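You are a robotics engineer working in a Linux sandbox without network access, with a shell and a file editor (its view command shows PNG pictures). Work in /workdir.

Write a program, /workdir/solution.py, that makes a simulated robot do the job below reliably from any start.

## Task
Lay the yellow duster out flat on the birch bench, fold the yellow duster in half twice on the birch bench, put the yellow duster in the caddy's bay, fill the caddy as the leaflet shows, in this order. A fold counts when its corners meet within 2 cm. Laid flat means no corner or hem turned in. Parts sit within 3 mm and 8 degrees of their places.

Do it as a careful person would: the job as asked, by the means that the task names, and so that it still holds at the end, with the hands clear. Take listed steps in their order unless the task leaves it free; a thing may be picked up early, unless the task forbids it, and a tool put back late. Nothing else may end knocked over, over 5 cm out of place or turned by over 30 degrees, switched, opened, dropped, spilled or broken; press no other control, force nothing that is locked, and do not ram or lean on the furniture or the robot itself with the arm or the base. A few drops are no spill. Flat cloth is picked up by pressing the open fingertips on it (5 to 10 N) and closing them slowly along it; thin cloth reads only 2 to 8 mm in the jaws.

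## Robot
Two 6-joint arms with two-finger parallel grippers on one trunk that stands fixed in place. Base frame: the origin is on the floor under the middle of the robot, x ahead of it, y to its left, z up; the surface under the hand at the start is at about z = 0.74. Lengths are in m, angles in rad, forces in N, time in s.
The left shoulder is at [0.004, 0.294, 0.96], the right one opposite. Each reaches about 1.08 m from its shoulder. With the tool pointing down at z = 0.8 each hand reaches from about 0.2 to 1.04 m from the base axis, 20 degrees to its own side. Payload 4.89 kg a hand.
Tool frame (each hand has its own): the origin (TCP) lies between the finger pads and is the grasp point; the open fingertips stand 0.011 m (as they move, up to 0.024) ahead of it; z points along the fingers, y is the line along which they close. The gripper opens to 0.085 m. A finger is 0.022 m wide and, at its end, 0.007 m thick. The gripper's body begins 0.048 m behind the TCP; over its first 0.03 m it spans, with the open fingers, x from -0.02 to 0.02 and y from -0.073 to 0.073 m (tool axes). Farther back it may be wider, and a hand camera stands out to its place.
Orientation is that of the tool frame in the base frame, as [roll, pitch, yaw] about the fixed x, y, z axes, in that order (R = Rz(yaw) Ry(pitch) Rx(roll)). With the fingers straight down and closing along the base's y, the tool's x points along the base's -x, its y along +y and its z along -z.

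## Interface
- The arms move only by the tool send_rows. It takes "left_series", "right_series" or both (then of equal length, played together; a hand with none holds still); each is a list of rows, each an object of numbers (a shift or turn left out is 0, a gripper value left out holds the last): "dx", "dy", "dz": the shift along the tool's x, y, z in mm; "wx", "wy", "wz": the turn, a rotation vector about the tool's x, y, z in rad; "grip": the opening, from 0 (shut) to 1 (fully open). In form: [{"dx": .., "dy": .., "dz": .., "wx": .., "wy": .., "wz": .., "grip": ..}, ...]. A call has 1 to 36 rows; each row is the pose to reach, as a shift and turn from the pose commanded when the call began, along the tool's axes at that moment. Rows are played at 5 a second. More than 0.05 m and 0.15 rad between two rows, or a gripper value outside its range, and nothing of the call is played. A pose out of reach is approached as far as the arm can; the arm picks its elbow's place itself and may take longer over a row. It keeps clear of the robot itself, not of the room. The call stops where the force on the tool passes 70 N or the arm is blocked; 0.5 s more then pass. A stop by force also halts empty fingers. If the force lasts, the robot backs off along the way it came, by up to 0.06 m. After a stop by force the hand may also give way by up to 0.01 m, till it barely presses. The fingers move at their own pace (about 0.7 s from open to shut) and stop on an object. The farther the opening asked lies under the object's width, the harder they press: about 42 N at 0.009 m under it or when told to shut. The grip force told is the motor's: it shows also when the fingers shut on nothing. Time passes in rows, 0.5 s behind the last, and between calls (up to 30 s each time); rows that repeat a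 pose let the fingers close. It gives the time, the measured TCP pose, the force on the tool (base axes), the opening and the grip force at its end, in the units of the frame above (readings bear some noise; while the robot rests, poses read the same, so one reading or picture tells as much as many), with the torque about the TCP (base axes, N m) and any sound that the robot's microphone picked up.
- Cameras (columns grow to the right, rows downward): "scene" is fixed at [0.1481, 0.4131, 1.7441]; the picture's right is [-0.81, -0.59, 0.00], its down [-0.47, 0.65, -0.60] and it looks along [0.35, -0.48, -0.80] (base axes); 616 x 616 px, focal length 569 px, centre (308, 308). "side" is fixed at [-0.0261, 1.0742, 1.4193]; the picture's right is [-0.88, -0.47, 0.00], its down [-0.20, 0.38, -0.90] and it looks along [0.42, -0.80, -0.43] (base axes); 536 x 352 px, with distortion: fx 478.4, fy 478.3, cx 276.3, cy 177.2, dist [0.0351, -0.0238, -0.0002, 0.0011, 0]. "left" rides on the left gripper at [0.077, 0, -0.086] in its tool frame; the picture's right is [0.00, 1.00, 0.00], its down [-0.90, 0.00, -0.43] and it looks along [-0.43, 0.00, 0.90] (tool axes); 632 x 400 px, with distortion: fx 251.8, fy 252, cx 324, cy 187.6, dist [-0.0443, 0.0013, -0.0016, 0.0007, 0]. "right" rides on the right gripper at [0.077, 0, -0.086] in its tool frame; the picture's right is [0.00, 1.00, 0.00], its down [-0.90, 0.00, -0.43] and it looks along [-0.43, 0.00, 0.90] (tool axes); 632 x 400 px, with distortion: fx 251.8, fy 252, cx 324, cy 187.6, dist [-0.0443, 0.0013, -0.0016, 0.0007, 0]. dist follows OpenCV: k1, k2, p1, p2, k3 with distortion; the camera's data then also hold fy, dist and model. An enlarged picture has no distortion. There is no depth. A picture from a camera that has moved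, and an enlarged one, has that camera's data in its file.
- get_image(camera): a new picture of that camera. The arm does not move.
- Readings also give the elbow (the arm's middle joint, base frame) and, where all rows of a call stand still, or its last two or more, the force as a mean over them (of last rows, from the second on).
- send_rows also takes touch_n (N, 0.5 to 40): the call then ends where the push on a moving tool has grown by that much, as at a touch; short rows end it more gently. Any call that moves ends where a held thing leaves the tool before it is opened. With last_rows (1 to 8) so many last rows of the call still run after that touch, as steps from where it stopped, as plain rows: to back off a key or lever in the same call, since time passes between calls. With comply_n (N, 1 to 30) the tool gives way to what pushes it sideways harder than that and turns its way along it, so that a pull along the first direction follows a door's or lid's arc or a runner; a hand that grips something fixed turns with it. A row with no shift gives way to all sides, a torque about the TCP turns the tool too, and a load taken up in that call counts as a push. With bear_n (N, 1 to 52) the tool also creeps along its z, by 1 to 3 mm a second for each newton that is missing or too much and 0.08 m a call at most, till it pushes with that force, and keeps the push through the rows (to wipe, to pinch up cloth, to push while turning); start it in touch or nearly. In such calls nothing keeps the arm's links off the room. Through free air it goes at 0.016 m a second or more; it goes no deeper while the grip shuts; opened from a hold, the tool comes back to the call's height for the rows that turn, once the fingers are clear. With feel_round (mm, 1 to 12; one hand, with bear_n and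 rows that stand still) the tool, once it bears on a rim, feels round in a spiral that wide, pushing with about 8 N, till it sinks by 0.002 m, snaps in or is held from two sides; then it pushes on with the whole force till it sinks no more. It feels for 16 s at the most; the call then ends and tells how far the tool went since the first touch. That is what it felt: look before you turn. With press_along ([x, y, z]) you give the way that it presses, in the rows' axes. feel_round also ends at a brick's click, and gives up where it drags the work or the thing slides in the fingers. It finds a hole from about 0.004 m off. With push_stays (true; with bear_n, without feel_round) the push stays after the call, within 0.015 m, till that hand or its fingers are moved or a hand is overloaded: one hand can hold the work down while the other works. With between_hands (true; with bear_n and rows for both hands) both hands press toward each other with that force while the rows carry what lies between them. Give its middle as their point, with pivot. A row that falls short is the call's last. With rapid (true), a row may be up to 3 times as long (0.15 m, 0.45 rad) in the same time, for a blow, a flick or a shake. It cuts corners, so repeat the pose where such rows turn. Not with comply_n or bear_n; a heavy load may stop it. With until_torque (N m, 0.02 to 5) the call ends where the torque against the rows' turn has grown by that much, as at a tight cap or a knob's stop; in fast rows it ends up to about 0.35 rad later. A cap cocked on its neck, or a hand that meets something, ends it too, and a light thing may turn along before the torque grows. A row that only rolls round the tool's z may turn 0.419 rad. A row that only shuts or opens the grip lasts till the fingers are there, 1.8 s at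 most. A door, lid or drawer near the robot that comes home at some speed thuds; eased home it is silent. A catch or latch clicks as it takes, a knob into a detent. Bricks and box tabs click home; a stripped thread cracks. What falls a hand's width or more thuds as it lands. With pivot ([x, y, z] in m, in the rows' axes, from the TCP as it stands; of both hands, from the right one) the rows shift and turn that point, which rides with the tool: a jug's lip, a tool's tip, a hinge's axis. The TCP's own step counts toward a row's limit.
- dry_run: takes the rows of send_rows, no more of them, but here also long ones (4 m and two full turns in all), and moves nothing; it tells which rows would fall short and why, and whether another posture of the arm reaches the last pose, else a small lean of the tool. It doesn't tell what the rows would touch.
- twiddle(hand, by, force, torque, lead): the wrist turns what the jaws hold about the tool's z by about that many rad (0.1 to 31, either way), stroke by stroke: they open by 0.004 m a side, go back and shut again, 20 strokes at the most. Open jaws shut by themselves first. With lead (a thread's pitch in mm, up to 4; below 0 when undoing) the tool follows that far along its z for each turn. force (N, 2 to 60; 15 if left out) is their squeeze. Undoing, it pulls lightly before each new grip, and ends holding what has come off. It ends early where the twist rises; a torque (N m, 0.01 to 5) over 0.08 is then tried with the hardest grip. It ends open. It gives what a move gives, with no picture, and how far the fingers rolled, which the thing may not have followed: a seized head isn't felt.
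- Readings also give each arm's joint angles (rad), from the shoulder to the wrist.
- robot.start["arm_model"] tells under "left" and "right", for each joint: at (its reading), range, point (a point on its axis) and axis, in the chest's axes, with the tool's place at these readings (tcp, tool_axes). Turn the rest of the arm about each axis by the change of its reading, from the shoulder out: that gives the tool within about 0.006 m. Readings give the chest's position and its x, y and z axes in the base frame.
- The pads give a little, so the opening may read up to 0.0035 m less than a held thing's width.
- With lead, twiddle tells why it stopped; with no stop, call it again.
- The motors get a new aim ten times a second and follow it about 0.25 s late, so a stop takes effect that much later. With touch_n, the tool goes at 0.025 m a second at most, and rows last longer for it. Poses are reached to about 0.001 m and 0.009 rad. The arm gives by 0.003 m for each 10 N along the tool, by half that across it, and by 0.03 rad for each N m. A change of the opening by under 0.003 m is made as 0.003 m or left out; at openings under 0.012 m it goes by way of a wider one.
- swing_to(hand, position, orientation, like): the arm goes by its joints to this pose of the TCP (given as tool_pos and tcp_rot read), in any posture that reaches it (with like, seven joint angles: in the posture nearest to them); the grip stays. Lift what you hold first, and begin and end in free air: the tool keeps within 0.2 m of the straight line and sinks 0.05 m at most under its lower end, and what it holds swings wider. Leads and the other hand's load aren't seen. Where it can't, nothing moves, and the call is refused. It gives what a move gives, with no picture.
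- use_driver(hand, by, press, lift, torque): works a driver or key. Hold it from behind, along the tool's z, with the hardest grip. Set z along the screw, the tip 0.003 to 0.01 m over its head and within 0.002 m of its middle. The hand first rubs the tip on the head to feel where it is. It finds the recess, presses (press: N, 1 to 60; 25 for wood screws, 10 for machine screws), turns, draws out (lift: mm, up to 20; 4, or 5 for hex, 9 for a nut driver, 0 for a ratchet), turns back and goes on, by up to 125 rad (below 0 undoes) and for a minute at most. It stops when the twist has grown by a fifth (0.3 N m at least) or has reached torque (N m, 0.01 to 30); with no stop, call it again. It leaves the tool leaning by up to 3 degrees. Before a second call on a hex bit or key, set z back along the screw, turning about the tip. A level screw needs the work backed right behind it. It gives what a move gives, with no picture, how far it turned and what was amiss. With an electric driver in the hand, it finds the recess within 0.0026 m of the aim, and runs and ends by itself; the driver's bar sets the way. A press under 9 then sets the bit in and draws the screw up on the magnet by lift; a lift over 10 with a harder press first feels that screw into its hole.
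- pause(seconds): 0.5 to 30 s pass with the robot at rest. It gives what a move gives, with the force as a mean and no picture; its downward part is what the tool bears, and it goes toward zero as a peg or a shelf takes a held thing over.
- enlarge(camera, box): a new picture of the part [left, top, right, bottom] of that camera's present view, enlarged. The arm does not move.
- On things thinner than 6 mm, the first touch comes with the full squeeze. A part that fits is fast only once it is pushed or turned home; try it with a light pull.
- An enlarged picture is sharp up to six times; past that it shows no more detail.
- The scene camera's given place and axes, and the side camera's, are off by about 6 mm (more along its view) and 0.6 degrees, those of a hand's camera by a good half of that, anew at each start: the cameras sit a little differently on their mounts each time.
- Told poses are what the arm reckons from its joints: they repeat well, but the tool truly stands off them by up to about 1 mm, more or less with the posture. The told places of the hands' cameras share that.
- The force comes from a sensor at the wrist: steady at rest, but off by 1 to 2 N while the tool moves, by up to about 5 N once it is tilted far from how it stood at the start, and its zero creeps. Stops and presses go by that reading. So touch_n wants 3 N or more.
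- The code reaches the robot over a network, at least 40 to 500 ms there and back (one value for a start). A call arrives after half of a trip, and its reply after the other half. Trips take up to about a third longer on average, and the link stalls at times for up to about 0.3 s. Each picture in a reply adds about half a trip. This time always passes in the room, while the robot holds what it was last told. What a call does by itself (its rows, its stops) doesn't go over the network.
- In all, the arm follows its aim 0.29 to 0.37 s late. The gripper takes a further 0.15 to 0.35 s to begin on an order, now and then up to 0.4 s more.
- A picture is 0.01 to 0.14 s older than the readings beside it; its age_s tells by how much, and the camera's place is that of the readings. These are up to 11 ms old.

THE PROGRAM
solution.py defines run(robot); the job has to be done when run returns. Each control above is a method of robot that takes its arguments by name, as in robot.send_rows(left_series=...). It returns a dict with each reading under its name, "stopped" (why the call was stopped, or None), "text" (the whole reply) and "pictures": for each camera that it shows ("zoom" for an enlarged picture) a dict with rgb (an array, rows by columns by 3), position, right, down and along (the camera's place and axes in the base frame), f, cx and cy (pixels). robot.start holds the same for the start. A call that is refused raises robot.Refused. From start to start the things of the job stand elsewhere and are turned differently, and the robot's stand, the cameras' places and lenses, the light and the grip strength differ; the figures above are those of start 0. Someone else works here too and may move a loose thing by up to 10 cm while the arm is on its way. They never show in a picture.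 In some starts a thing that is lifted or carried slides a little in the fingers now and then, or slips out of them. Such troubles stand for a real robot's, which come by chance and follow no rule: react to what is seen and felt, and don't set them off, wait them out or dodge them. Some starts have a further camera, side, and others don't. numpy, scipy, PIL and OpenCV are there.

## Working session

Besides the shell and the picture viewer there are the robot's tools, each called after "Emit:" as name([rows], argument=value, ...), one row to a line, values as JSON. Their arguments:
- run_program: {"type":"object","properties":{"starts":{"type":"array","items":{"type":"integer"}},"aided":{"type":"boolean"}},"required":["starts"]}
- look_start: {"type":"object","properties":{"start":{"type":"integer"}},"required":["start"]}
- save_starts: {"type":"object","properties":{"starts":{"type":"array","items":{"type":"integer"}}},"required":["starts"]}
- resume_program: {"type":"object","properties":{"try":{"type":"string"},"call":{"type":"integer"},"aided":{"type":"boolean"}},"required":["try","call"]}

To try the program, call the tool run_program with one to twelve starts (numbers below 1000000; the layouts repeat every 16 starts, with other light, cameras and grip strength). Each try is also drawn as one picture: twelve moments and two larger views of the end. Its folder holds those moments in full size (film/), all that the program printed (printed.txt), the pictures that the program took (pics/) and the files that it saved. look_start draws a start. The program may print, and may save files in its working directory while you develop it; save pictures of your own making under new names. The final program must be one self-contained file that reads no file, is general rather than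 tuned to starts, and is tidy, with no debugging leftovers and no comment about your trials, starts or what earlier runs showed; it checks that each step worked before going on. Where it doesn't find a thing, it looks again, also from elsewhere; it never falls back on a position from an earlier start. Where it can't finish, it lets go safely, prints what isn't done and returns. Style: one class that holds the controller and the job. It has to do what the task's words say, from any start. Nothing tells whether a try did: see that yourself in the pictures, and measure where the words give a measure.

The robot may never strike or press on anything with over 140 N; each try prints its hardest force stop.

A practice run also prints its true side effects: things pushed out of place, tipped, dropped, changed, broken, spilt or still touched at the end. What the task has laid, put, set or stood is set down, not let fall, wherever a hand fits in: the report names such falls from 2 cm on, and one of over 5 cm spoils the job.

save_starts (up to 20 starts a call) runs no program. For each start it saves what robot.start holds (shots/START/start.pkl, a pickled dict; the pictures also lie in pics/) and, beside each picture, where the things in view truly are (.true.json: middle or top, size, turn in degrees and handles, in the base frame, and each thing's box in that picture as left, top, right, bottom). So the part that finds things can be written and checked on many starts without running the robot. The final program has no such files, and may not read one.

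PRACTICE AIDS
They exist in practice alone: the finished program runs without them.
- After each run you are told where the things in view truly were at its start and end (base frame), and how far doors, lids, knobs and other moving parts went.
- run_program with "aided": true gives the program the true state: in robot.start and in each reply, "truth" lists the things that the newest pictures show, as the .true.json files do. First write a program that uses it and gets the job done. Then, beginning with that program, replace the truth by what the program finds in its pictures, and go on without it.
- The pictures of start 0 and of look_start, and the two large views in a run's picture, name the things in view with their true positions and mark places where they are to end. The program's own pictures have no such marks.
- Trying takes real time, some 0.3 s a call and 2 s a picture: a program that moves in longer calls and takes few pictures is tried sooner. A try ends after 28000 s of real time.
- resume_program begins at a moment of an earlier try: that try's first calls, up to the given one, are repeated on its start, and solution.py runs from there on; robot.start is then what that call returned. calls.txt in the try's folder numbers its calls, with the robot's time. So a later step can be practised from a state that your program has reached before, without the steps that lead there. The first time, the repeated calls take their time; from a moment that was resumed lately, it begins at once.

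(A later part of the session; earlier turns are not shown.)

Emit:
run_program(starts=[136,137,138,139,140,141,142,143,144,145,146,147], aided=true)

```text
start 136: the program ran to its end; ended at 1382 s after 530 calls; force stops 0; side effects: none; picture: runs/053_start136/film.png
truly, at the start (base frame, m): yellow duster middle [0.491, 0.196, 0.756], its own corners [[0.501, 0.173, 0.751], [0.404, 0.172, 0.764], [0.41, 0.18, 0.758], [0.625, 0.194, 0.741]], 27% lying open; birch bench top [0.735, -0.03, 0.74], turned 90.0 degrees; caddy's bay top [0.549, -0.137, 0.747], turned -173.0 degrees; finishing caddy middle [0.541, -0.07, 0.754], turned -173.0 degrees; pine stain bottle middle [0.647, -0.507, 0.752], turned 5.0 degrees; cherry stain bottle middle [0.652, -0.28, 0.783], turned 148.0 degrees; mahogany stain bottle middle [0.487, -0.347, 0.783], turned 131.0 degrees; walnut stain bottle middle [0.508, -0.299, 0.783], turned -49.0 degrees; ebony stain bottle middle [0.562, -0.372, 0.783], turned -19.0 degrees; clear wax jar middle [0.391, -0.518, 0.759], turned 180.0 degrees; dark wax jar middle [0.488, -0.465, 0.772], turned 72.0 degrees; gilt cream jar middle [0.413, -0.377, 0.772], turned -62.0 degrees; stubby wax brush middle [0.63, -0.338, 0.81], turned -90.0 degrees; stubby wax brush middle [0.63, -0.402, 0.81], turned -90.0 degrees; stain board middle [0.525, -0.37, 0.756], turned -90.0 degrees; caddy leaflet middle [0.857, -0.029, 0.873], turned -81.0 degrees
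truly, at the end (base frame, m): yellow duster middle [0.588, 0.291, 0.751], its own corners [[0.657, 0.222, 0.741], [0.631, 0.217, 0.742], [0.569, 0.238, 0.741], [0.556, 0.261, 0.741]], 22% lying open; birch bench top [0.735, -0.03, 0.74], turned 90.0 degrees; caddy's bay top [0.55, -0.136, 0.747], turned -173.0 degrees; finishing caddy middle [0.542, -0.07, 0.754], turned -173.0 degrees; pine stain bottle middle [0.611, -0.006, 0.78], turned -117.0 degrees; cherry stain bottle middle [0.573, -0.01, 0.78], turned 125.0 degrees; mahogany stain bottle middle [0.536, -0.015, 0.78], turned 93.0 degrees; walnut stain bottle middle [0.497, -0.019, 0.78], turned -43.0 degrees; ebony stain bottle middle [0.46, -0.024, 0.78], turned 3.0 degrees; clear wax jar middle [0.575, 0.057, 0.769], turned -155.0 degrees; dark wax jar middle [0.527, 0.052, 0.769], turned 109.0 degrees; gilt cream jar middle [0.48, 0.046, 0.769], turned -54.0 degrees; stubby wax brush middle [0.441, 0.041, 0.807], turned -83.0 degrees; stubby wax brush middle [0.613, 0.062, 0.807], turned -37.0 degrees; stain board middle [0.525, -0.37, 0.756], turned -90.0 degrees; teal t-shirt middle [0.703, 0.495, 0.774], its own corners (two of the hem, then the upper outer ends) [[0.772, 0.495, 0.742], [0.716, 0.495, 0.741], [0.675, 0.589, 0.741], [0.762, 0.413, 0.745]], the middle of its top edge [0.612, 0.501, 0.741], 21% lying open
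Not done: the duster isn't in the bay.

start 137: the program ran to its end; ended at 1222 s after 546 calls; force stops 0; side effects: none; picture: runs/053_start137/film.png
truly, at the start (base frame, m): yellow duster middle [0.53, 0.322, 0.755], its own corners [[0.534, 0.298, 0.754], [0.447, 0.319, 0.74], [0.525, 0.258, 0.762], [0.664, 0.295, 0.741]], 27% lying open; birch bench top [0.785, 0.07, 0.74], turned 90.0 degrees; caddy's bay top [0.628, -0.016, 0.747], turned -87.0 degrees; finishing caddy middle [0.561, -0.019, 0.754], turned -87.0 degrees; pine stain bottle middle [0.525, -0.298, 0.783], turned 20.0 degrees; cherry stain bottle middle [0.538, -0.368, 0.783], turned -136.0 degrees; mahogany stain bottle middle [0.724, -0.171, 0.752], turned -93.0 degrees; walnut stain bottle middle [0.619, -0.404, 0.752], turned 4.0 degrees; ebony stain bottle middle [0.474, -0.246, 0.783], turned 121.0 degrees; clear wax jar middle [0.692, -0.405, 0.759], turned 7.0 degrees; dark wax jar middle [0.611, -0.284, 0.772], turned -4.0 degrees; gilt cream jar middle [0.437, -0.321, 0.772], turned 10.0 degrees; stubby wax brush middle [0.664, -0.232, 0.81], turned -86.0 degrees; stubby wax brush middle [0.669, -0.296, 0.81], turned -86.0 degrees; stain board middle [0.562, -0.272, 0.756], turned -86.0 degrees; caddy leaflet middle [0.912, 0.08, 0.873], turned -85.0 degrees
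truly, at the end (base frame, m): yellow duster middle [0.63, 0.256, 0.744], its own corners [[0.715, 0.15, 0.741], [0.684, 0.402, 0.743], [0.469, 0.321, 0.75], [0.603, 0.086, 0.741]], 71% lying open; birch bench top [0.785, 0.07, 0.74], turned 90.0 degrees; caddy's bay top [0.628, -0.016, 0.747], turned -87.0 degrees; finishing caddy middle [0.561, -0.019, 0.754], turned -87.0 degrees; pine stain bottle middle [0.503, 0.053, 0.78], turned 128.0 degrees; cherry stain bottle middle [0.505, 0.016, 0.78], turned -29.0 degrees; mahogany stain bottle middle [0.506, -0.023, 0.78], turned -9.0 degrees; walnut stain bottle middle [0.508, -0.06, 0.78], turned 21.0 degrees; ebony stain bottle middle [0.51, -0.099, 0.78], turned -146.0 degrees; clear wax jar middle [0.437, 0.022, 0.769], turned -91.0 degrees; dark wax jar middle [0.439, -0.026, 0.769], turned 89.0 degrees; gilt cream jar middle [0.442, -0.074, 0.769], turned 103.0 degrees; stubby wax brush middle [0.443, -0.112, 0.807], turned 7.0 degrees; stubby wax brush middle [0.435, 0.062, 0.807], turned 53.0 degrees; stain board middle [0.562, -0.272, 0.756], turned -86.0 degrees
Not done: the duster isn't in the bay.

start 138: the program ran to its end; ended at 1058 s after 484 calls; force stops 1, the hardest at 70 N; side effects: none; picture: runs/053_start138/film.png
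truly, at the start (base frame, m): yellow duster middle [0.517, 0.228, 0.756], its own corners [[0.521, 0.203, 0.744], [0.434, 0.223, 0.741], [0.528, 0.167, 0.766], [0.654, 0.203, 0.741]], 29% lying open; birch bench top [0.685, 0.02, 0.74], turned 90.0 degrees; caddy's bay top [0.417, -0.087, 0.747], turned 176.0 degrees; finishing caddy middle [0.421, -0.02, 0.754], turned 176.0 degrees; pine stain bottle middle [0.391, -0.357, 0.783], turned -82.0 degrees; cherry stain bottle middle [0.453, -0.412, 0.783], turned 93.0 degrees; mahogany stain bottle middle [0.458, -0.261, 0.783], turned -150.0 degrees; walnut stain bottle middle [0.558, -0.407, 0.783], turned 169.0 degrees; ebony stain bottle middle [0.488, -0.342, 0.783], turned -11.0 degrees; clear wax jar middle [0.376, -0.414, 0.772], turned 133.0 degrees; dark wax jar middle [0.593, -0.254, 0.772], turned -109.0 degrees; gilt cream jar middle [0.348, -0.249, 0.772], turned -50.0 degrees; stubby wax brush middle [0.583, -0.304, 0.81], turned -93.0 degrees; stubby wax brush middle [0.58, -0.368, 0.81], turned -93.0 degrees; stain board middle [0.477, -0.331, 0.756], turned -93.0 degrees; caddy leaflet middle [0.786, 0.079, 0.873], turned -83.0 degrees
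truly, at the end (base frame, m): yellow duster middle [0.449, 0.322, 0.742], its own corners [[0.329, 0.191, 0.743], [0.593, 0.215, 0.741], [0.561, 0.325, 0.741], [0.305, 0.384, 0.749]], 74% lying open; birch bench top [0.685, 0.02, 0.74], turned 90.0 degrees; caddy's bay top [0.417, -0.087, 0.747], turned 176.0 degrees; finishing caddy middle [0.421, -0.02, 0.754], turned 176.0 degrees; pine stain bottle middle [0.501, 0.03, 0.78], turned -131.0 degrees; cherry stain bottle middle [0.463, 0.032, 0.78], turned 103.0 degrees; mahogany stain bottle middle [0.425, 0.035, 0.78], turned -154.0 degrees; walnut stain bottle middle [0.387, 0.038, 0.78], turned 104.0 degrees; ebony stain bottle middle [0.349, 0.04, 0.78], turned -16.0 degrees; clear wax jar middle [0.478, 0.099, 0.769], turned 159.0 degrees; dark wax jar middle [0.43, 0.102, 0.769], turned -23.0 degrees; gilt cream jar middle [0.381, 0.105, 0.769], turned -54.0 degrees; stubby wax brush middle [0.343, 0.108, 0.807], turned -98.0 degrees; stubby wax brush middle [0.516, 0.096, 0.807], turned -38.0 degrees; stain board middle [0.477, -0.331, 0.756], turned -93.0 degrees; teal t-shirt middle [0.653, 0.545, 0.774], its own corners (two of the hem, then the upper outer ends) [[0.722, 0.545, 0.742], [0.666, 0.545, 0.741], [0.625, 0.639, 0.741], [0.712, 0.463, 0.745]], the middle of its top edge [0.562, 0.551, 0.741], 21% lying open
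Not done: the duster isn't in the bay.

start 139: the program ran to its end; ended at 1237 s after 537 calls; force stops 0; side effects: none; picture: runs/053_start139/film.png
truly, at the start (base frame, m): yellow duster middle [0.528, 0.302, 0.753], its own corners [[0.513, 0.263, 0.741], [0.453, 0.31, 0.741], [0.585, 0.351, 0.744], [0.662, 0.277, 0.741]], 25% lying open; birch bench top [0.685, 0.07, 0.74], turned 90.0 degrees; caddy's bay top [0.551, -0.002, 0.747], turned -94.0 degrees; finishing caddy middle [0.484, 0.004, 0.754], turned -94.0 degrees; pine stain bottle middle [0.568, -0.349, 0.783], turned 7.0 degrees; cherry stain bottle middle [0.529, -0.309, 0.783], turned 73.0 degrees; mahogany stain bottle middle [0.429, -0.133, 0.752], turned -179.0 degrees; walnut stain bottle middle [0.476, -0.353, 0.783], turned -165.0 degrees; ebony stain bottle middle [0.517, -0.166, 0.783], turned 54.0 degrees; clear wax jar middle [0.513, -0.24, 0.772], turned -127.0 degrees; dark wax jar middle [0.286, -0.265, 0.759], turned -88.0 degrees; gilt cream jar middle [0.43, -0.216, 0.772], turned -108.0 degrees; stubby wax brush middle [0.568, -0.231, 0.81], turned -89.0 degrees; stubby wax brush middle [0.57, -0.295, 0.81], turned -89.0 degrees; caddy leaflet middle [0.777, -0.007, 0.873], turned -88.0 degrees; stain board middle [0.464, -0.266, 0.756], turned -89.0 degrees
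truly, at the end (base frame, m): yellow duster middle [0.489, 0.32, 0.744], its own corners [[0.528, 0.195, 0.741], [0.521, 0.421, 0.75], [0.401, 0.474, 0.741], [0.356, 0.207, 0.741]], 68% lying open; birch bench top [0.685, 0.07, 0.74], turned 90.0 degrees; caddy's bay top [0.551, -0.002, 0.747], turned -94.0 degrees; finishing caddy middle [0.484, 0.003, 0.754], turned -94.0 degrees; pine stain bottle middle [0.435, 0.083, 0.78], turned 152.0 degrees; cherry stain bottle middle [0.432, 0.046, 0.78], turned 143.0 degrees; mahogany stain bottle middle [0.43, 0.008, 0.78], turned -127.0 degrees; walnut stain bottle middle [0.427, -0.031, 0.78], turned -62.0 degrees; ebony stain bottle middle [0.424, -0.068, 0.78], turned 140.0 degrees; clear wax jar middle [0.366, 0.061, 0.769], turned -41.0 degrees; dark wax jar middle [0.362, 0.013, 0.769], turned 171.0 degrees; gilt cream jar middle [0.359, -0.035, 0.769], turned -38.0 degrees; stubby wax brush middle [0.356, -0.074, 0.807], turned -3.0 degrees; stubby wax brush middle [0.369, 0.099, 0.807], turned 54.0 degrees; stain board middle [0.464, -0.266, 0.756], turned -89.0 degrees; teal t-shirt middle [0.654, 0.595, 0.774], its own corners (two of the hem, then the upper outer ends) [[0.723, 0.595, 0.742], [0.666, 0.595, 0.741], [0.625, 0.689, 0.741], [0.713, 0.513, 0.745]], the middle of its top edge [0.563, 0.6, 0.741], 21% lying open
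Not done: the duster isn't in the bay.

start 140: the program ran to its end; ended at 1255 s after 506 calls; force stops 0; side effects: none; picture: runs/053_start140/film.png
truly, at the start (base frame, m): yellow duster middle [0.584, 0.229, 0.755], its own corners [[0.583, 0.206, 0.754], [0.502, 0.213, 0.741], [0.584, 0.167, 0.746], [0.725, 0.217, 0.741]], 27% lying open; birch bench top [0.785, 0.02, 0.74], turned 90.0 degrees; caddy's bay top [0.632, 0.006, 0.747], turned -86.0 degrees; finishing caddy middle [0.565, 0.001, 0.754], turned -86.0 degrees; pine stain bottle middle [0.52, -0.235, 0.783], turned -125.0 degrees; cherry stain bottle middle [0.611, -0.417, 0.783], turned -132.0 degrees; mahogany stain bottle middle [0.404, -0.246, 0.752], turned -87.0 degrees; walnut stain bottle middle [0.547, -0.318, 0.783], turned -106.0 degrees; ebony stain bottle middle [0.707, -0.391, 0.783], turned -41.0 degrees; clear wax jar middle [0.457, -0.322, 0.772], turned -129.0 degrees; dark wax jar middle [0.633, -0.228, 0.772], turned 153.0 degrees; gilt cream jar middle [0.629, -0.332, 0.772], turned -144.0 degrees; stubby wax brush middle [0.679, -0.285, 0.81], turned -87.0 degrees; stubby wax brush middle [0.682, -0.349, 0.81], turned -87.0 degrees; caddy leaflet middle [0.928, -0.005, 0.873], turned -85.0 degrees; stain board middle [0.576, -0.322, 0.756], turned -87.0 degrees
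truly, at the end (base frame, m): yellow duster middle [0.574, 0.215, 0.748], its own corners [[0.714, 0.179, 0.741], [0.681, 0.171, 0.746], [0.468, 0.159, 0.741], [0.498, 0.188, 0.741]], 34% lying open; birch bench top [0.785, 0.02, 0.74], turned 90.0 degrees; caddy's bay top [0.63, -0.008, 0.747], turned -88.0 degrees; finishing caddy middle [0.563, -0.009, 0.754], turned -88.0 degrees; pine stain bottle middle [0.505, 0.065, 0.78], turned -33.0 degrees; cherry stain bottle middle [0.506, 0.027, 0.78], turned -25.0 degrees; mahogany stain bottle middle [0.507, -0.01, 0.78], turned -98.0 degrees; walnut stain bottle middle [0.508, -0.049, 0.78], turned -15.0 degrees; ebony stain bottle middle [0.509, -0.087, 0.78], turned 96.0 degrees; clear wax jar middle [0.439, 0.035, 0.769], turned -37.0 degrees; dark wax jar middle [0.441, -0.013, 0.769], turned -100.0 degrees; gilt cream jar middle [0.442, -0.061, 0.769], turned -53.0 degrees; stubby wax brush middle [0.443, -0.1, 0.807], turned 5.0 degrees; stubby wax brush middle [0.438, 0.074, 0.807], turned 51.0 degrees; stain board middle [0.576, -0.322, 0.756], turned -87.0 degrees
Not done: the duster isn't in the bay.

start 141: the program ran to its end; ended at 1119 s after 492 calls; force stops 0; side effects: none; picture: runs/053_start141/film.png
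truly, at the start (base frame, m): yellow duster middle [0.498, 0.248, 0.759], its own corners [[0.512, 0.235, 0.741], [0.418, 0.231, 0.741], [0.429, 0.172, 0.748], [0.63, 0.217, 0.741]], 31% lying open; birch bench top [0.735, 0.02, 0.74], turned 90.0 degrees; caddy's bay top [0.571, 0.089, 0.747], turned -35.0 degrees; finishing caddy middle [0.532, 0.035, 0.754], turned -35.0 degrees; pine stain bottle middle [0.349, -0.236, 0.752], turned -91.0 degrees; cherry stain bottle middle [0.456, -0.35, 0.783], turned -90.0 degrees; mahogany stain bottle middle [0.493, -0.315, 0.783], turned 179.0 degrees; walnut stain bottle middle [0.408, -0.319, 0.783], turned -178.0 degrees; ebony stain bottle middle [0.456, -0.227, 0.783], turned 2.0 degrees; clear wax jar middle [0.394, -0.378, 0.772], turned -23.0 degrees; dark wax jar middle [0.52, -0.369, 0.772], turned -146.0 degrees; gilt cream jar middle [0.649, -0.392, 0.772], turned 92.0 degrees; stubby wax brush middle [0.63, -0.288, 0.81], turned -90.0 degrees; stubby wax brush middle [0.63, -0.352, 0.81], turned -90.0 degrees; stain board middle [0.525, -0.32, 0.756], turned -90.0 degrees; caddy leaflet middle [0.858, 0.037, 0.873], turned -91.0 degrees
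truly, at the end (base frame, m): yellow duster middle [0.475, 0.42, 0.742], its own corners [[0.353, 0.298, 0.741], [0.617, 0.31, 0.741], [0.594, 0.567, 0.745], [0.325, 0.535, 0.741]], 90% lying open; birch bench top [0.735, 0.02, 0.74], turned 90.0 degrees; caddy's bay top [0.546, 0.138, 0.747], turned -14.0 degrees; finishing caddy middle [0.531, 0.073, 0.754], turned -14.0 degrees; pine stain bottle middle [0.443, 0.038, 0.78], turned -17.0 degrees; cherry stain bottle middle [0.48, 0.029, 0.78], turned -118.0 degrees; mahogany stain bottle middle [0.518, 0.02, 0.78], turned -164.0 degrees; walnut stain bottle middle [0.555, 0.011, 0.78], turned 124.0 degrees; ebony stain bottle middle [0.592, 0.003, 0.78], turned -27.0 degrees; clear wax jar middle [0.455, -0.034, 0.769], turned -22.0 degrees; dark wax jar middle [0.501, -0.045, 0.769], turned -144.0 degrees; gilt cream jar middle [0.549, -0.057, 0.769], turned 123.0 degrees; stubby wax brush middle [0.587, -0.066, 0.807], turned -104.0 degrees; stubby wax brush middle [0.417, -0.025, 0.807], turned -43.0 degrees; stain board middle [0.525, -0.32, 0.756], turned -90.0 degrees
Not done: the duster isn't in the bay.

start 142: the program ran to its end; ended at 1283 s after 487 calls; force stops 0; side effects: none; picture: runs/053_start142/film.png
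truly, at the start (base frame, m): yellow duster middle [0.65, 0.231, 0.756], its own corners [[0.653, 0.195, 0.749], [0.565, 0.22, 0.741], [0.632, 0.14, 0.751], [0.796, 0.227, 0.741]], 29% lying open; birch bench top [0.785, 0.02, 0.74], turned 90.0 degrees; caddy's bay top [0.667, -0.062, 0.747], turned -90.0 degrees; finishing caddy middle [0.6, -0.062, 0.754], turned -90.0 degrees; pine stain bottle middle [0.609, -0.249, 0.783], turned -172.0 degrees; cherry stain bottle middle [0.563, -0.245, 0.783], turned 16.0 degrees; mahogany stain bottle middle [0.445, -0.238, 0.783], turned 47.0 degrees; walnut stain bottle middle [0.449, -0.4, 0.783], turned -153.0 degrees; ebony stain bottle middle [0.653, -0.403, 0.783], turned -72.0 degrees; clear wax jar middle [0.554, -0.467, 0.759], turned -180.0 degrees; dark wax jar middle [0.447, -0.296, 0.772], turned -40.0 degrees; gilt cream jar middle [0.762, -0.36, 0.759], turned 141.0 degrees; stubby wax brush middle [0.68, -0.288, 0.81], turned -90.0 degrees; stubby wax brush middle [0.68, -0.352, 0.81], turned -90.0 degrees; stain board middle [0.575, -0.32, 0.756], turned -90.0 degrees; caddy leaflet middle [0.93, -0.043, 0.873], turned -95.0 degrees
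truly, at the end (base frame, m): yellow duster middle [0.541, 0.228, 0.742], its own corners [[0.415, 0.129, 0.742], [0.682, 0.106, 0.741], [0.669, 0.374, 0.741], [0.397, 0.35, 0.741]], 89% lying open; birch bench top [0.785, 0.02, 0.74], turned 90.0 degrees; caddy's bay top [0.666, -0.063, 0.747], turned -90.0 degrees; finishing caddy middle [0.599, -0.063, 0.754], turned -90.0 degrees; pine stain bottle middle [0.544, 0.013, 0.78], turned -82.0 degrees; cherry stain bottle middle [0.543, -0.025, 0.78], turned 106.0 degrees; mahogany stain bottle middle [0.544, -0.063, 0.78], turned 78.0 degrees; walnut stain bottle middle [0.544, -0.102, 0.78], turned -48.0 degrees; ebony stain bottle middle [0.544, -0.139, 0.78], turned -27.0 degrees; clear wax jar middle [0.476, -0.015, 0.769], turned -105.0 degrees; dark wax jar middle [0.477, -0.063, 0.769], turned 50.0 degrees; gilt cream jar middle [0.477, -0.111, 0.769], turned 30.0 degrees; stubby wax brush middle [0.477, -0.15, 0.807], turned 0.0 degrees; stubby wax brush middle [0.477, 0.023, 0.807], turned 45.0 degrees; stain board middle [0.575, -0.32, 0.756], turned -90.0 degrees
Not done: the duster isn't in the bay.

start 143: the program ran to its end; ended at 860 s after 387 calls; force stops 0; side effects: none; picture: runs/053_start143/film.png
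truly, at the start (base frame, m): yellow duster middle [0.599, 0.35, 0.756], its own corners [[0.588, 0.31, 0.741], [0.511, 0.343, 0.741], [0.551, 0.268, 0.773], [0.739, 0.335, 0.741]], 29% lying open; birch bench top [0.735, 0.07, 0.74], turned 90.0 degrees; caddy's bay top [0.602, 0.043, 0.747], turned -99.0 degrees; finishing caddy middle [0.536, 0.053, 0.754], turned -99.0 degrees; pine stain bottle middle [0.648, -0.205, 0.783], turned -121.0 degrees; cherry stain bottle middle [0.427, -0.345, 0.783], turned 84.0 degrees; mahogany stain bottle middle [0.4, -0.224, 0.783], turned 73.0 degrees; walnut stain bottle middle [0.562, -0.301, 0.783], turned -120.0 degrees; ebony stain bottle middle [0.549, -0.364, 0.783], turned -178.0 degrees; clear wax jar middle [0.39, -0.279, 0.772], turned -5.0 degrees; dark wax jar middle [0.555, -0.193, 0.772], turned 19.0 degrees; gilt cream jar middle [0.481, -0.27, 0.772], turned -93.0 degrees; stubby wax brush middle [0.622, -0.245, 0.81], turned -93.0 degrees; stubby wax brush middle [0.619, -0.309, 0.81], turned -93.0 degrees; stain board middle [0.516, -0.272, 0.756], turned -93.0 degrees; caddy leaflet middle [0.857, 0.058, 0.873], turned -98.0 degrees
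truly, at the end (base frame, m): yellow duster middle [0.417, 0.614, 0.741], its own corners [[0.335, 0.487, 0.741], [0.37, 0.753, 0.725], [0.372, 0.753, 0.726], [0.335, 0.487, 0.746]], 51% lying open; birch bench top [0.735, 0.07, 0.74], turned 90.0 degrees; caddy's bay top [0.602, 0.043, 0.747], turned -99.0 degrees; finishing caddy middle [0.536, 0.053, 0.754], turned -99.0 degrees; pine stain bottle middle [0.648, -0.205, 0.783], turned -121.0 degrees; cherry stain bottle middle [0.427, -0.345, 0.783], turned 84.0 degrees; mahogany stain bottle middle [0.4, -0.224, 0.783], turned 73.0 degrees; walnut stain bottle middle [0.562, -0.301, 0.783], turned -120.0 degrees; ebony stain bottle middle [0.549, -0.364, 0.783], turned -178.0 degrees; clear wax jar middle [0.39, -0.279, 0.772], turned -5.0 degrees; dark wax jar middle [0.555, -0.193, 0.772], turned 19.0 degrees; gilt cream jar middle [0.481, -0.27, 0.772], turned -93.0 degrees; stubby wax brush middle [0.622, -0.245, 0.81], turned -93.0 degrees; stubby wax brush middle [0.619, -0.309, 0.81], turned -93.0 degrees; stain board middle [0.516, -0.272, 0.756], turned -93.0 degrees
Not done: the duster isn't folded a second time; the duster isn't in the bay; the pine stain bottle isn't in its socket; the cherry stain bottle isn't in its socket; the mahogany stain bottle isn't in its socket; the walnut stain bottle isn't in its socket; the ebony stain bottle isn't in its socket; the clear wax jar isn't in its socket; the dark wax jar isn't in its socket; the gilt cream jar isn't in its socket; the first brush isn't in its socket; the second brush isn't in its socket.

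start 144: the program ran to its end; ended at 1235 s after 530 calls; force stops 0; side effects: none; picture: runs/053_start144/film.png
truly, at the start (base frame, m): yellow duster middle [0.462, 0.335, 0.758], its own corners [[0.462, 0.3, 0.741], [0.361, 0.349, 0.751], [0.391, 0.268, 0.77], [0.593, 0.308, 0.741]], 29% lying open; birch bench top [0.685, 0.07, 0.74], turned 90.0 degrees; caddy's bay top [0.522, 0.105, 0.747], turned -40.0 degrees; finishing caddy middle [0.479, 0.053, 0.754], turned -40.0 degrees; pine stain bottle middle [0.529, -0.273, 0.783], turned -105.0 degrees; cherry stain bottle middle [0.432, -0.406, 0.752], turned 2.0 degrees; mahogany stain bottle middle [0.37, -0.171, 0.783], turned -170.0 degrees; walnut stain bottle middle [0.302, -0.306, 0.752], turned -90.0 degrees; ebony stain bottle middle [0.435, -0.335, 0.783], turned 110.0 degrees; clear wax jar middle [0.374, -0.246, 0.772], turned -3.0 degrees; dark wax jar middle [0.51, -0.205, 0.772], turned -90.0 degrees; gilt cream jar middle [0.44, -0.27, 0.772], turned -90.0 degrees; stubby wax brush middle [0.58, -0.238, 0.81], turned -90.0 degrees; stubby wax brush middle [0.58, -0.302, 0.81], turned -90.0 degrees; stain board middle [0.475, -0.27, 0.756], turned -90.0 degrees; caddy leaflet middle [0.799, 0.128, 0.873], turned -97.0 degrees
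truly, at the end (base frame, m): yellow duster middle [0.441, 0.408, 0.742], its own corners [[0.579, 0.541, 0.741], [0.57, 0.266, 0.741], [0.307, 0.327, 0.741], [0.318, 0.539, 0.741]], 89% lying open; birch bench top [0.685, 0.07, 0.74], turned 90.0 degrees; caddy's bay top [0.522, 0.105, 0.747], turned -40.0 degrees; finishing caddy middle [0.479, 0.053, 0.754], turned -40.0 degrees; pine stain bottle middle [0.386, 0.059, 0.78], turned -144.0 degrees; cherry stain bottle middle [0.415, 0.035, 0.78], turned -39.0 degrees; mahogany stain bottle middle [0.444, 0.011, 0.78], turned 136.0 degrees; walnut stain bottle middle [0.473, -0.014, 0.78], turned 46.0 degrees; ebony stain bottle middle [0.502, -0.038, 0.78], turned 114.0 degrees; clear wax jar middle [0.364, -0.01, 0.769], turned -42.0 degrees; dark wax jar middle [0.4, -0.041, 0.769], turned -145.0 degrees; gilt cream jar middle [0.438, -0.071, 0.769], turned -130.0 degrees; stubby wax brush middle [0.468, -0.096, 0.807], turned -130.0 degrees; stubby wax brush middle [0.334, 0.016, 0.807], turned -84.0 degrees; stain board middle [0.475, -0.27, 0.756], turned -90.0 degrees; teal t-shirt middle [0.653, 0.595, 0.774], its own corners (two of the hem, then the upper outer ends) [[0.722, 0.595, 0.742], [0.666, 0.595, 0.741], [0.625, 0.689, 0.741], [0.712, 0.513, 0.745]], the middle of its top edge [0.562, 0.601, 0.741], 21% lying open
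Not done: the duster isn't in the bay.

start 145: the program ran to its end; ended at 1523 s after 614 calls; force stops 0; side effects: none; picture: runs/053_start145/film.png
truly, at the start (base frame, m): yellow duster middle [0.619, 0.317, 0.757], its own corners [[0.61, 0.281, 0.741], [0.542, 0.321, 0.741], [0.64, 0.234, 0.753], [0.755, 0.308, 0.741]], 28% lying open; birch bench top [0.785, 0.07, 0.74], turned 90.0 degrees; caddy's bay top [0.663, -0.039, 0.747], turned -93.0 degrees; finishing caddy middle [0.596, -0.035, 0.754], turned -93.0 degrees; pine stain bottle middle [0.392, -0.202, 0.752], turned -85.0 degrees; cherry stain bottle middle [0.599, -0.264, 0.783], turned -96.0 degrees; mahogany stain bottle middle [0.449, -0.282, 0.783], turned 129.0 degrees; walnut stain bottle middle [0.746, -0.178, 0.752], turned -89.0 degrees; ebony stain bottle middle [0.479, -0.238, 0.783], turned -180.0 degrees; clear wax jar middle [0.476, -0.42, 0.759], turned -3.0 degrees; dark wax jar middle [0.569, -0.336, 0.772], turned 140.0 degrees; gilt cream jar middle [0.648, -0.364, 0.772], turned 82.0 degrees; stubby wax brush middle [0.68, -0.238, 0.81], turned -90.0 degrees; stubby wax brush middle [0.68, -0.302, 0.81], turned -90.0 degrees; stain board middle [0.575, -0.27, 0.756], turned -90.0 degrees; caddy leaflet middle [0.906, 0.075, 0.873], turned -86.0 degrees
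truly, at the end (base frame, m): yellow duster middle [0.627, 0.247, 0.75], its own corners [[0.586, 0.146, 0.742], [0.683, 0.301, 0.742], [0.678, 0.338, 0.747], [0.603, 0.225, 0.74]], 30% lying open; birch bench top [0.785, 0.07, 0.74], turned 90.0 degrees; caddy's bay top [0.663, -0.038, 0.747], turned -93.0 degrees; finishing caddy middle [0.596, -0.034, 0.754], turned -93.0 degrees; pine stain bottle middle [0.546, 0.044, 0.78], turned 68.0 degrees; cherry stain bottle middle [0.544, 0.007, 0.78], turned -10.0 degrees; mahogany stain bottle middle [0.541, -0.031, 0.78], turned -174.0 degrees; walnut stain bottle middle [0.539, -0.069, 0.78], turned -122.0 degrees; ebony stain bottle middle [0.537, -0.107, 0.78], turned -94.0 degrees; clear wax jar middle [0.477, 0.021, 0.769], turned -29.0 degrees; dark wax jar middle [0.475, -0.027, 0.769], turned -129.0 degrees; gilt cream jar middle [0.472, -0.075, 0.769], turned 139.0 degrees; stubby wax brush middle [0.469, -0.114, 0.807], turned -3.0 degrees; stubby wax brush middle [0.479, 0.06, 0.807], turned 30.0 degrees; stain board middle [0.575, -0.27, 0.756], turned -90.0 degrees
Not done: the duster isn't in the bay.

start 146: the program ran to its end; ended at 783 s after 324 calls; force stops 0; side effects: none; picture: runs/053_start146/film.png
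truly, at the start (base frame, m): yellow duster middle [0.564, 0.318, 0.753], its own corners [[0.543, 0.283, 0.741], [0.468, 0.325, 0.741], [0.623, 0.28, 0.764], [0.702, 0.315, 0.741]], 28% lying open; birch bench top [0.685, 0.07, 0.74], turned 90.0 degrees; caddy's bay top [0.538, 0.026, 0.747], turned -83.0 degrees; finishing caddy middle [0.471, 0.018, 0.754], turned -83.0 degrees; pine stain bottle middle [0.307, -0.283, 0.752], turned 90.0 degrees; cherry stain bottle middle [0.645, -0.187, 0.752], turned 89.0 degrees; mahogany stain bottle middle [0.5, -0.176, 0.783], turned -108.0 degrees; walnut stain bottle middle [0.643, -0.343, 0.752], turned 88.0 degrees; ebony stain bottle middle [0.427, -0.267, 0.783], turned 143.0 degrees; clear wax jar middle [0.353, -0.224, 0.772], turned -81.0 degrees; dark wax jar middle [0.485, -0.339, 0.772], turned -111.0 degrees; gilt cream jar middle [0.513, -0.24, 0.772], turned -21.0 degrees; stubby wax brush middle [0.58, -0.238, 0.81], turned -90.0 degrees; stubby wax brush middle [0.58, -0.302, 0.81], turned -90.0 degrees; stain board middle [0.475, -0.27, 0.756], turned -90.0 degrees; caddy leaflet middle [0.812, 0.062, 0.873], turned -85.0 degrees
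truly, at the end (base frame, m): yellow duster middle [0.538, 0.02, 0.752], its own corners [[0.468, 0.082, 0.752], [0.467, 0.079, 0.753], [0.464, 0.07, 0.748], [0.469, 0.077, 0.751]], 26% lying open; birch bench top [0.685, 0.07, 0.74], turned 90.0 degrees; caddy's bay top [0.538, 0.026, 0.747], turned -83.0 degrees; finishing caddy middle [0.471, 0.018, 0.754], turned -83.0 degrees; pine stain bottle middle [0.307, -0.283, 0.752], turned 90.0 degrees; cherry stain bottle middle [0.645, -0.187, 0.752], turned 89.0 degrees; mahogany stain bottle middle [0.5, -0.176, 0.783], turned -108.0 degrees; walnut stain bottle middle [0.643, -0.343, 0.752], turned 88.0 degrees; ebony stain bottle middle [0.427, -0.267, 0.783], turned 143.0 degrees; clear wax jar middle [0.353, -0.224, 0.772], turned -81.0 degrees; dark wax jar middle [0.485, -0.339, 0.772], turned -111.0 degrees; gilt cream jar middle [0.513, -0.24, 0.772], turned -21.0 degrees; stubby wax brush middle [0.58, -0.238, 0.81], turned -90.0 degrees; stubby wax brush middle [0.58, -0.302, 0.81], turned -90.0 degrees; stain board middle [0.475, -0.27, 0.756], turned -90.0 degrees; teal t-shirt middle [0.653, 0.595, 0.774], its own corners (two of the hem, then the upper outer ends) [[0.722, 0.595, 0.742], [0.666, 0.595, 0.741], [0.625, 0.689, 0.741], [0.712, 0.513, 0.745]], the middle of its top edge [0.562, 0.601, 0.741], 21% lying open
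Not done: the pine stain bottle isn't in its socket; the cherry stain bottle isn't in its socket; the mahogany stain bottle isn't in its socket; the walnut stain bottle isn't in its socket; the ebony stain bottle isn't in its socket; the clear wax jar isn't in its socket; the dark wax jar isn't in its socket; the gilt cream jar isn't in its socket; the first brush isn't in its socket; the second brush isn't in its socket.

start 147: the program ran to its end; ended at 1401 s after 607 calls; force stops 0; side effects: none; picture: runs/053_start147/film.png
truly, at the start (base frame, m): yellow duster middle [0.637, 0.338, 0.758], its own corners [[0.622, 0.297, 0.741], [0.554, 0.33, 0.741], [0.678, 0.313, 0.776], [0.766, 0.309, 0.741]], 25% lying open; birch bench top [0.785, 0.07, 0.74], turned 90.0 degrees; caddy's bay top [0.643, -0.033, 0.747], turned -92.0 degrees; finishing caddy middle [0.576, -0.031, 0.754], turned -92.0 degrees; pine stain bottle middle [0.556, -0.332, 0.783], turned -113.0 degrees; cherry stain bottle middle [0.585, -0.413, 0.752], turned 0.0 degrees; mahogany stain bottle middle [0.475, -0.228, 0.783], turned 139.0 degrees; walnut stain bottle middle [0.523, -0.416, 0.752], turned -7.0 degrees; ebony stain bottle middle [0.407, -0.278, 0.752], turned -90.0 degrees; clear wax jar middle [0.406, -0.405, 0.759], turned -25.0 degrees; dark wax jar middle [0.748, -0.402, 0.759], turned -132.0 degrees; gilt cream jar middle [0.54, -0.27, 0.772], turned -90.0 degrees; stubby wax brush middle [0.68, -0.238, 0.81], turned -90.0 degrees; stubby wax brush middle [0.68, -0.302, 0.81], turned -90.0 degrees; caddy leaflet middle [0.911, -0.036, 0.873], turned -97.0 degrees; stain board middle [0.575, -0.27, 0.756], turned -90.0 degrees
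truly, at the end (base frame, m): yellow duster middle [0.539, 0.269, 0.742], its own corners [[0.411, 0.409, 0.75], [0.409, 0.139, 0.741], [0.675, 0.133, 0.741], [0.665, 0.384, 0.741]], 96% lying open; birch bench top [0.785, 0.07, 0.74], turned 90.0 degrees; caddy's bay top [0.644, -0.033, 0.747], turned -92.0 degrees; finishing caddy middle [0.577, -0.031, 0.754], turned -92.0 degrees; pine stain bottle middle [0.524, 0.046, 0.78], turned 4.0 degrees; cherry stain bottle middle [0.523, 0.009, 0.78], turned 143.0 degrees; mahogany stain bottle middle [0.522, -0.029, 0.78], turned -148.0 degrees; walnut stain bottle middle [0.521, -0.067, 0.78], turned 173.0 degrees; ebony stain bottle middle [0.52, -0.105, 0.78], turned 45.0 degrees; clear wax jar middle [0.457, 0.021, 0.769], turned -178.0 degrees; dark wax jar middle [0.455, -0.027, 0.769], turned -129.0 degrees; gilt cream jar middle [0.454, -0.075, 0.769], turned -2.0 degrees; stubby wax brush middle [0.452, -0.113, 0.807], turned -2.0 degrees; stubby wax brush middle [0.458, 0.06, 0.807], turned 58.0 degrees; stain board middle [0.575, -0.27, 0.756], turned -90.0 degrees
Not done: the duster isn't in the bay.
```

```bash
cd /workdir/dev; cat sm.py | head -40; timeout 100 python3 sm.py 053
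```

```text
import sys,glob,re
n=int(sys.argv[1]); L=int(sys.argv[2]) if len(sys.argv)>2 else 60
for d in sorted(glob.glob('/workdir/runs/%03d_*'%n),key=lambda d:int(d.split('start')[1])):
    out=[d.split('/')[-1][9:]]
    for l in open(d+'/log.txt'):
        if 'DRY' in l or 'would fall short' in l:
            if 'DRY' in l: out.append('dry')
        elif 'VARIANT' in l: out.append(l.split('VARIANT')[1].strip().split(',peek')[0]+':')
        elif 'SHAPE' in l:
            m=re.search(r'it(\d+) stage (\d) area ([\d.]+).*gap (\d+) skew (\S+).*open ([\d.]+) half (\d+) quarter (\d+) top (\d+)',l)
            if not m: out.append('?'); continue
            a=float(m[3]); s='#%s:%s'%(m[1],m[6][1:] if m[6][0]=='0' else m[6])
            if a>.92: s+='[%s g%s k%s]'%(m[3][1:],m[4],m[5])
            if int(m[7])<45: s+='[h%s q%s t%s g%s]'%(m[7],m[8],m[9],m[4]) if int(m[8])<200 else '[h%s g%s]'%(m[7],m[4])
            out.append(s+('/S'+m[2] if m[2]!='0' else ''))
        elif '] plan' in l: out.append(l.split()[-1])
        elif '] tug' in l: out.append('t' if l.split()[-1]!='0' else 't0')
        elif 'pinched' in l:
            w=[float(x)*1000 for x in re.findall(r'-?\d\.\d+',l.split('pinched')[1])]; k=len(w)//2
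            if min(w[k:])<1.2 or max(w[k:])>5.5: out.append('(%s)'%','.join('%.0f'%x for x in w))
        elif '  !' in l: out.append('!'+re.sub(r".*\['",'',l).strip()[:L].replace('stopped in row','row').replace('the held thing left the tool','LOST'))
        elif 'TROUBLE' in l: out.append('TR:'+l.split('TROUBLE')[1].strip()[:L])
        elif 'DRY' in l: out.append('dry')
        elif 'Error' in l or 'RESULT' in l: out.append(l.strip()[:120])
    res=[]
    for o in out:
        if res and res[-1][0]==o: res[-1][1]+=1
        else: res.append([o,1])
    print(' '.join(o if k==1 else '%s*%d'%(o,k) for o,k in res)); print()
136 peek=1,limit=620,fill=760: #0:.27 E #1:.58 X #2:.83 E #3:.83 E #4:.97[.968 g6 k-5]/S1 t*2 #5:.98[.978 g3 k-3]/S1 F #6:.51[h6 g7]/S2 s #7:.49[h10 g5]/S2 G (8,8) #8:.24[h29 q30 t30 g10] E !row 5 (left hand): LOST;  (2,7,0,2) #9:.22[h26 q108 t45 g14] [237 652] RESULT 0 TR:the hand missed a part [530 1382] RESULT ["the duster isn't in the bay"]

137 peek=1,limit=620,fill=760: #0:.27 E #1:.62 E #2:.95[.942 g38 k-29] E #3:.96[.971 g4 k1]/S1 t*2 #4:.97[.979 g4 k1]/S1 F #5:.51[h4 g3]/S2 s #6:.52[h5 g3]/S2 s #7:.50[h5 g5]/S2 G #8:.27[h16 q20 t24 g14] E #9:.25 E #10:.46 X #11:.71 [268 629] RESULT 0 [546 1222] RESULT ["the duster isn't in the bay"]

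138 peek=1,limit=620,fill=760: #0:.29 E (2,8,2,8) #1:.64 E (0,2,0,2) #2:.93[.938 g30 k42] E #3:.87 E (0,2,0,2) (0,0)*2 #4:.87 E (0,2,0,2) !row 13 (left hand): the force on the tool passed  (8,10) ![167 395]    ! send_rows ["left hand out of reach, approache (0,0) #5:.88 E #6:.96[.967 g28 k39] E (0,2,0,2) #7:.88 E #8:.74 [261 622] RESULT 0 [484 1058] RESULT ["the duster isn't in the bay"]

139 peek=1,limit=620,fill=760: #0:.25 X #1:.23 X #2:.49 X #3:.61 X !row 4 (left hand): LOST;  #4:.75 X #5:.74 X #6:.73 X #7:.76 E #8:.79 dry*6 E #9:.48 E #10:.68 [278 672] RESULT 0 [537 1236] RESULT ["the duster isn't in the bay"]

140 peek=1,limit=620,fill=760: #0:.27 E #1:.60 X #2:.82 E #3:.81 E #4:.97[.962 g14 k-7] t*2 #5:.98[.981 g7 k-7]/S1 t #6:.99[.985 g5 k-3]/S1 F #7:.50[h5 g5]/S2 s #8:.50[h10 g5]/S2 G (8,8) #9:.24[h12 q23 t28 g11] E (6,7,6,3) !row 5 (left hand): LOST;  #10:.34[h38 g29] [247 645] RESULT 0 [506 1255] RESULT ["the duster isn't in the bay"]

141 peek=1,limit=620,fill=760: #0:.31 E (8,2,8,2) (7,7) (8,8) #1:.81 E #2:.85 E (0,2,0,2) #3:.69 E #4:.65 X (1,2,1,2) (0,0)*2 #5:.67 E #6:.92[.928 g10 k-3] t t0 #7:.94[.942 g8 k-1] E #8:.90 [251 634] RESULT 0 [492 1119] RESULT ["the duster isn't in the bay"]

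142 peek=1,limit=620,fill=760: #0:.29 E (6,8,2,8) #1:.67 E #2:.75 E #3:.75 E #4:.87 E #5:.85 E #6:.87 E #7:.87 E #8:.89 [231 647] RESULT 0 [487 1283] RESULT ["the duster isn't in the bay"]

143 peek=1,limit=620,fill=760: #0:.29 E #1:.89 E #2:.93[.929 g5 k-3] t*2 #3:.95[.941 g3 k-7] E #4:.87 E #5:.88 E #6:.97[.967 g6 k9]/S1 t*2 #7:.98[.978 g4 k2]/S1 F #8:.50[h5 g4]/S2 s #9:.51[h5 g8]/S2 s #10:.51[h5 g8]/S2 s #11:.51[h5 g8]/S2 s #12:.51[h5 g8]/S2 s #13:.51[h5 g9]/S2 s #14:.51[h5 g9]/S2 s #15:.51[h5 g9]/S2 s #16:.51[h5 g8]/S2 s #17:.51[h5 g9]/S2 s #18:.51[h5 g9]/S2 s #19:.51[h5 g9]/S2 s #20:.51[h5 g8]/S2 [385 852] RESULT 2 [387 860] RESULT ["the duster isn't folded a second time", "the duster isn't in the bay", "the pine stain bottle isn't i

144 peek=1,limit=620,fill=760: #0:.29 E !right hand out of reach, approached as far as the arm can: r TR:the arms were stopped: hand out of reach, approached as far  !right hand out of reach, approached as far as the arm can: r*2 #1:.30 dry*12 X #2:.38 X #3:.57 E #4:.65 E #5:.81 E #6:.96[.960 g17 k-15] t*2 #7:.96[.965 g15 k-6] E #8:.88 E #9:.89 [261 672] RESULT 0 [530 1235] RESULT ["the duster isn't in the bay"]

145 peek=1,limit=620,fill=760: #0:.28 E #1:.92 E #2:.88 E #3:.97[.963 g11 k-7] t*2 #4:.98[.975 g5 k-5]/S1 F #5:.50[h5 g2]/S2 s #6:.50[h6 g3]/S2 G #7:.26[h7 q12 t24 g22] E #8:.26 E !row 4 (left hand): LOST;  (4,8,0,4) (0,0) #9:.30 [243 637] RESULT 0 !row 10 (right hand): LOST TR:the arm didn't get to its goal: stopped in row 10 (right han !row 10 (right hand): LOST TR:the arm didn't get to its goal: stopped in row 10 (right han TR:there is no room for the hand at a part or its socket*3 !the right tool went since the first touch: [-0.0001, 0.0006, [614 1523] RESULT ["the duster isn't in the bay"]

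146 peek=1,limit=620,fill=760: #0:.28 X #1:.56 X #2:.83 E (10,2,10,2) (6,6) (0,0) #3:.84 dry E #4:.78 dry*6 E #5:.83 E #6:.96[.965 g11 k11] t*2 #7:.97[.968 g4 k5]/S1 F #8:.50[h13 g3]/S2 s #9:.50[h14 g6]/S2 s #10:.50[h17 g6]/S2 G #11:.27[h9 q12 t17 g6]/S3 s #12:.26[h10 q12 t12 g6]/S3 B (6,6) #13:.26[h9 q13 t27 g4]/S4 [322 776] RESULT 4 [324 783] RESULT ["the pine stain bottle isn't in its socket", "the cherry stain bottle isn't in its socket", "the mahog

147 peek=1,limit=620,fill=760: #0:.25 E (10,2,10,2) #1:.61 X #2:.62 E (1,5,1,2) #3:.73 E #4:.63 E #5:.65 X #6:.78 E #7:.72 E #8:.92[.921 g16 k-43] E #9:.94[.952 g12 k13] [260 643] RESULT 0 [607 1401] RESULT ["the duster isn't in the bay"]
```

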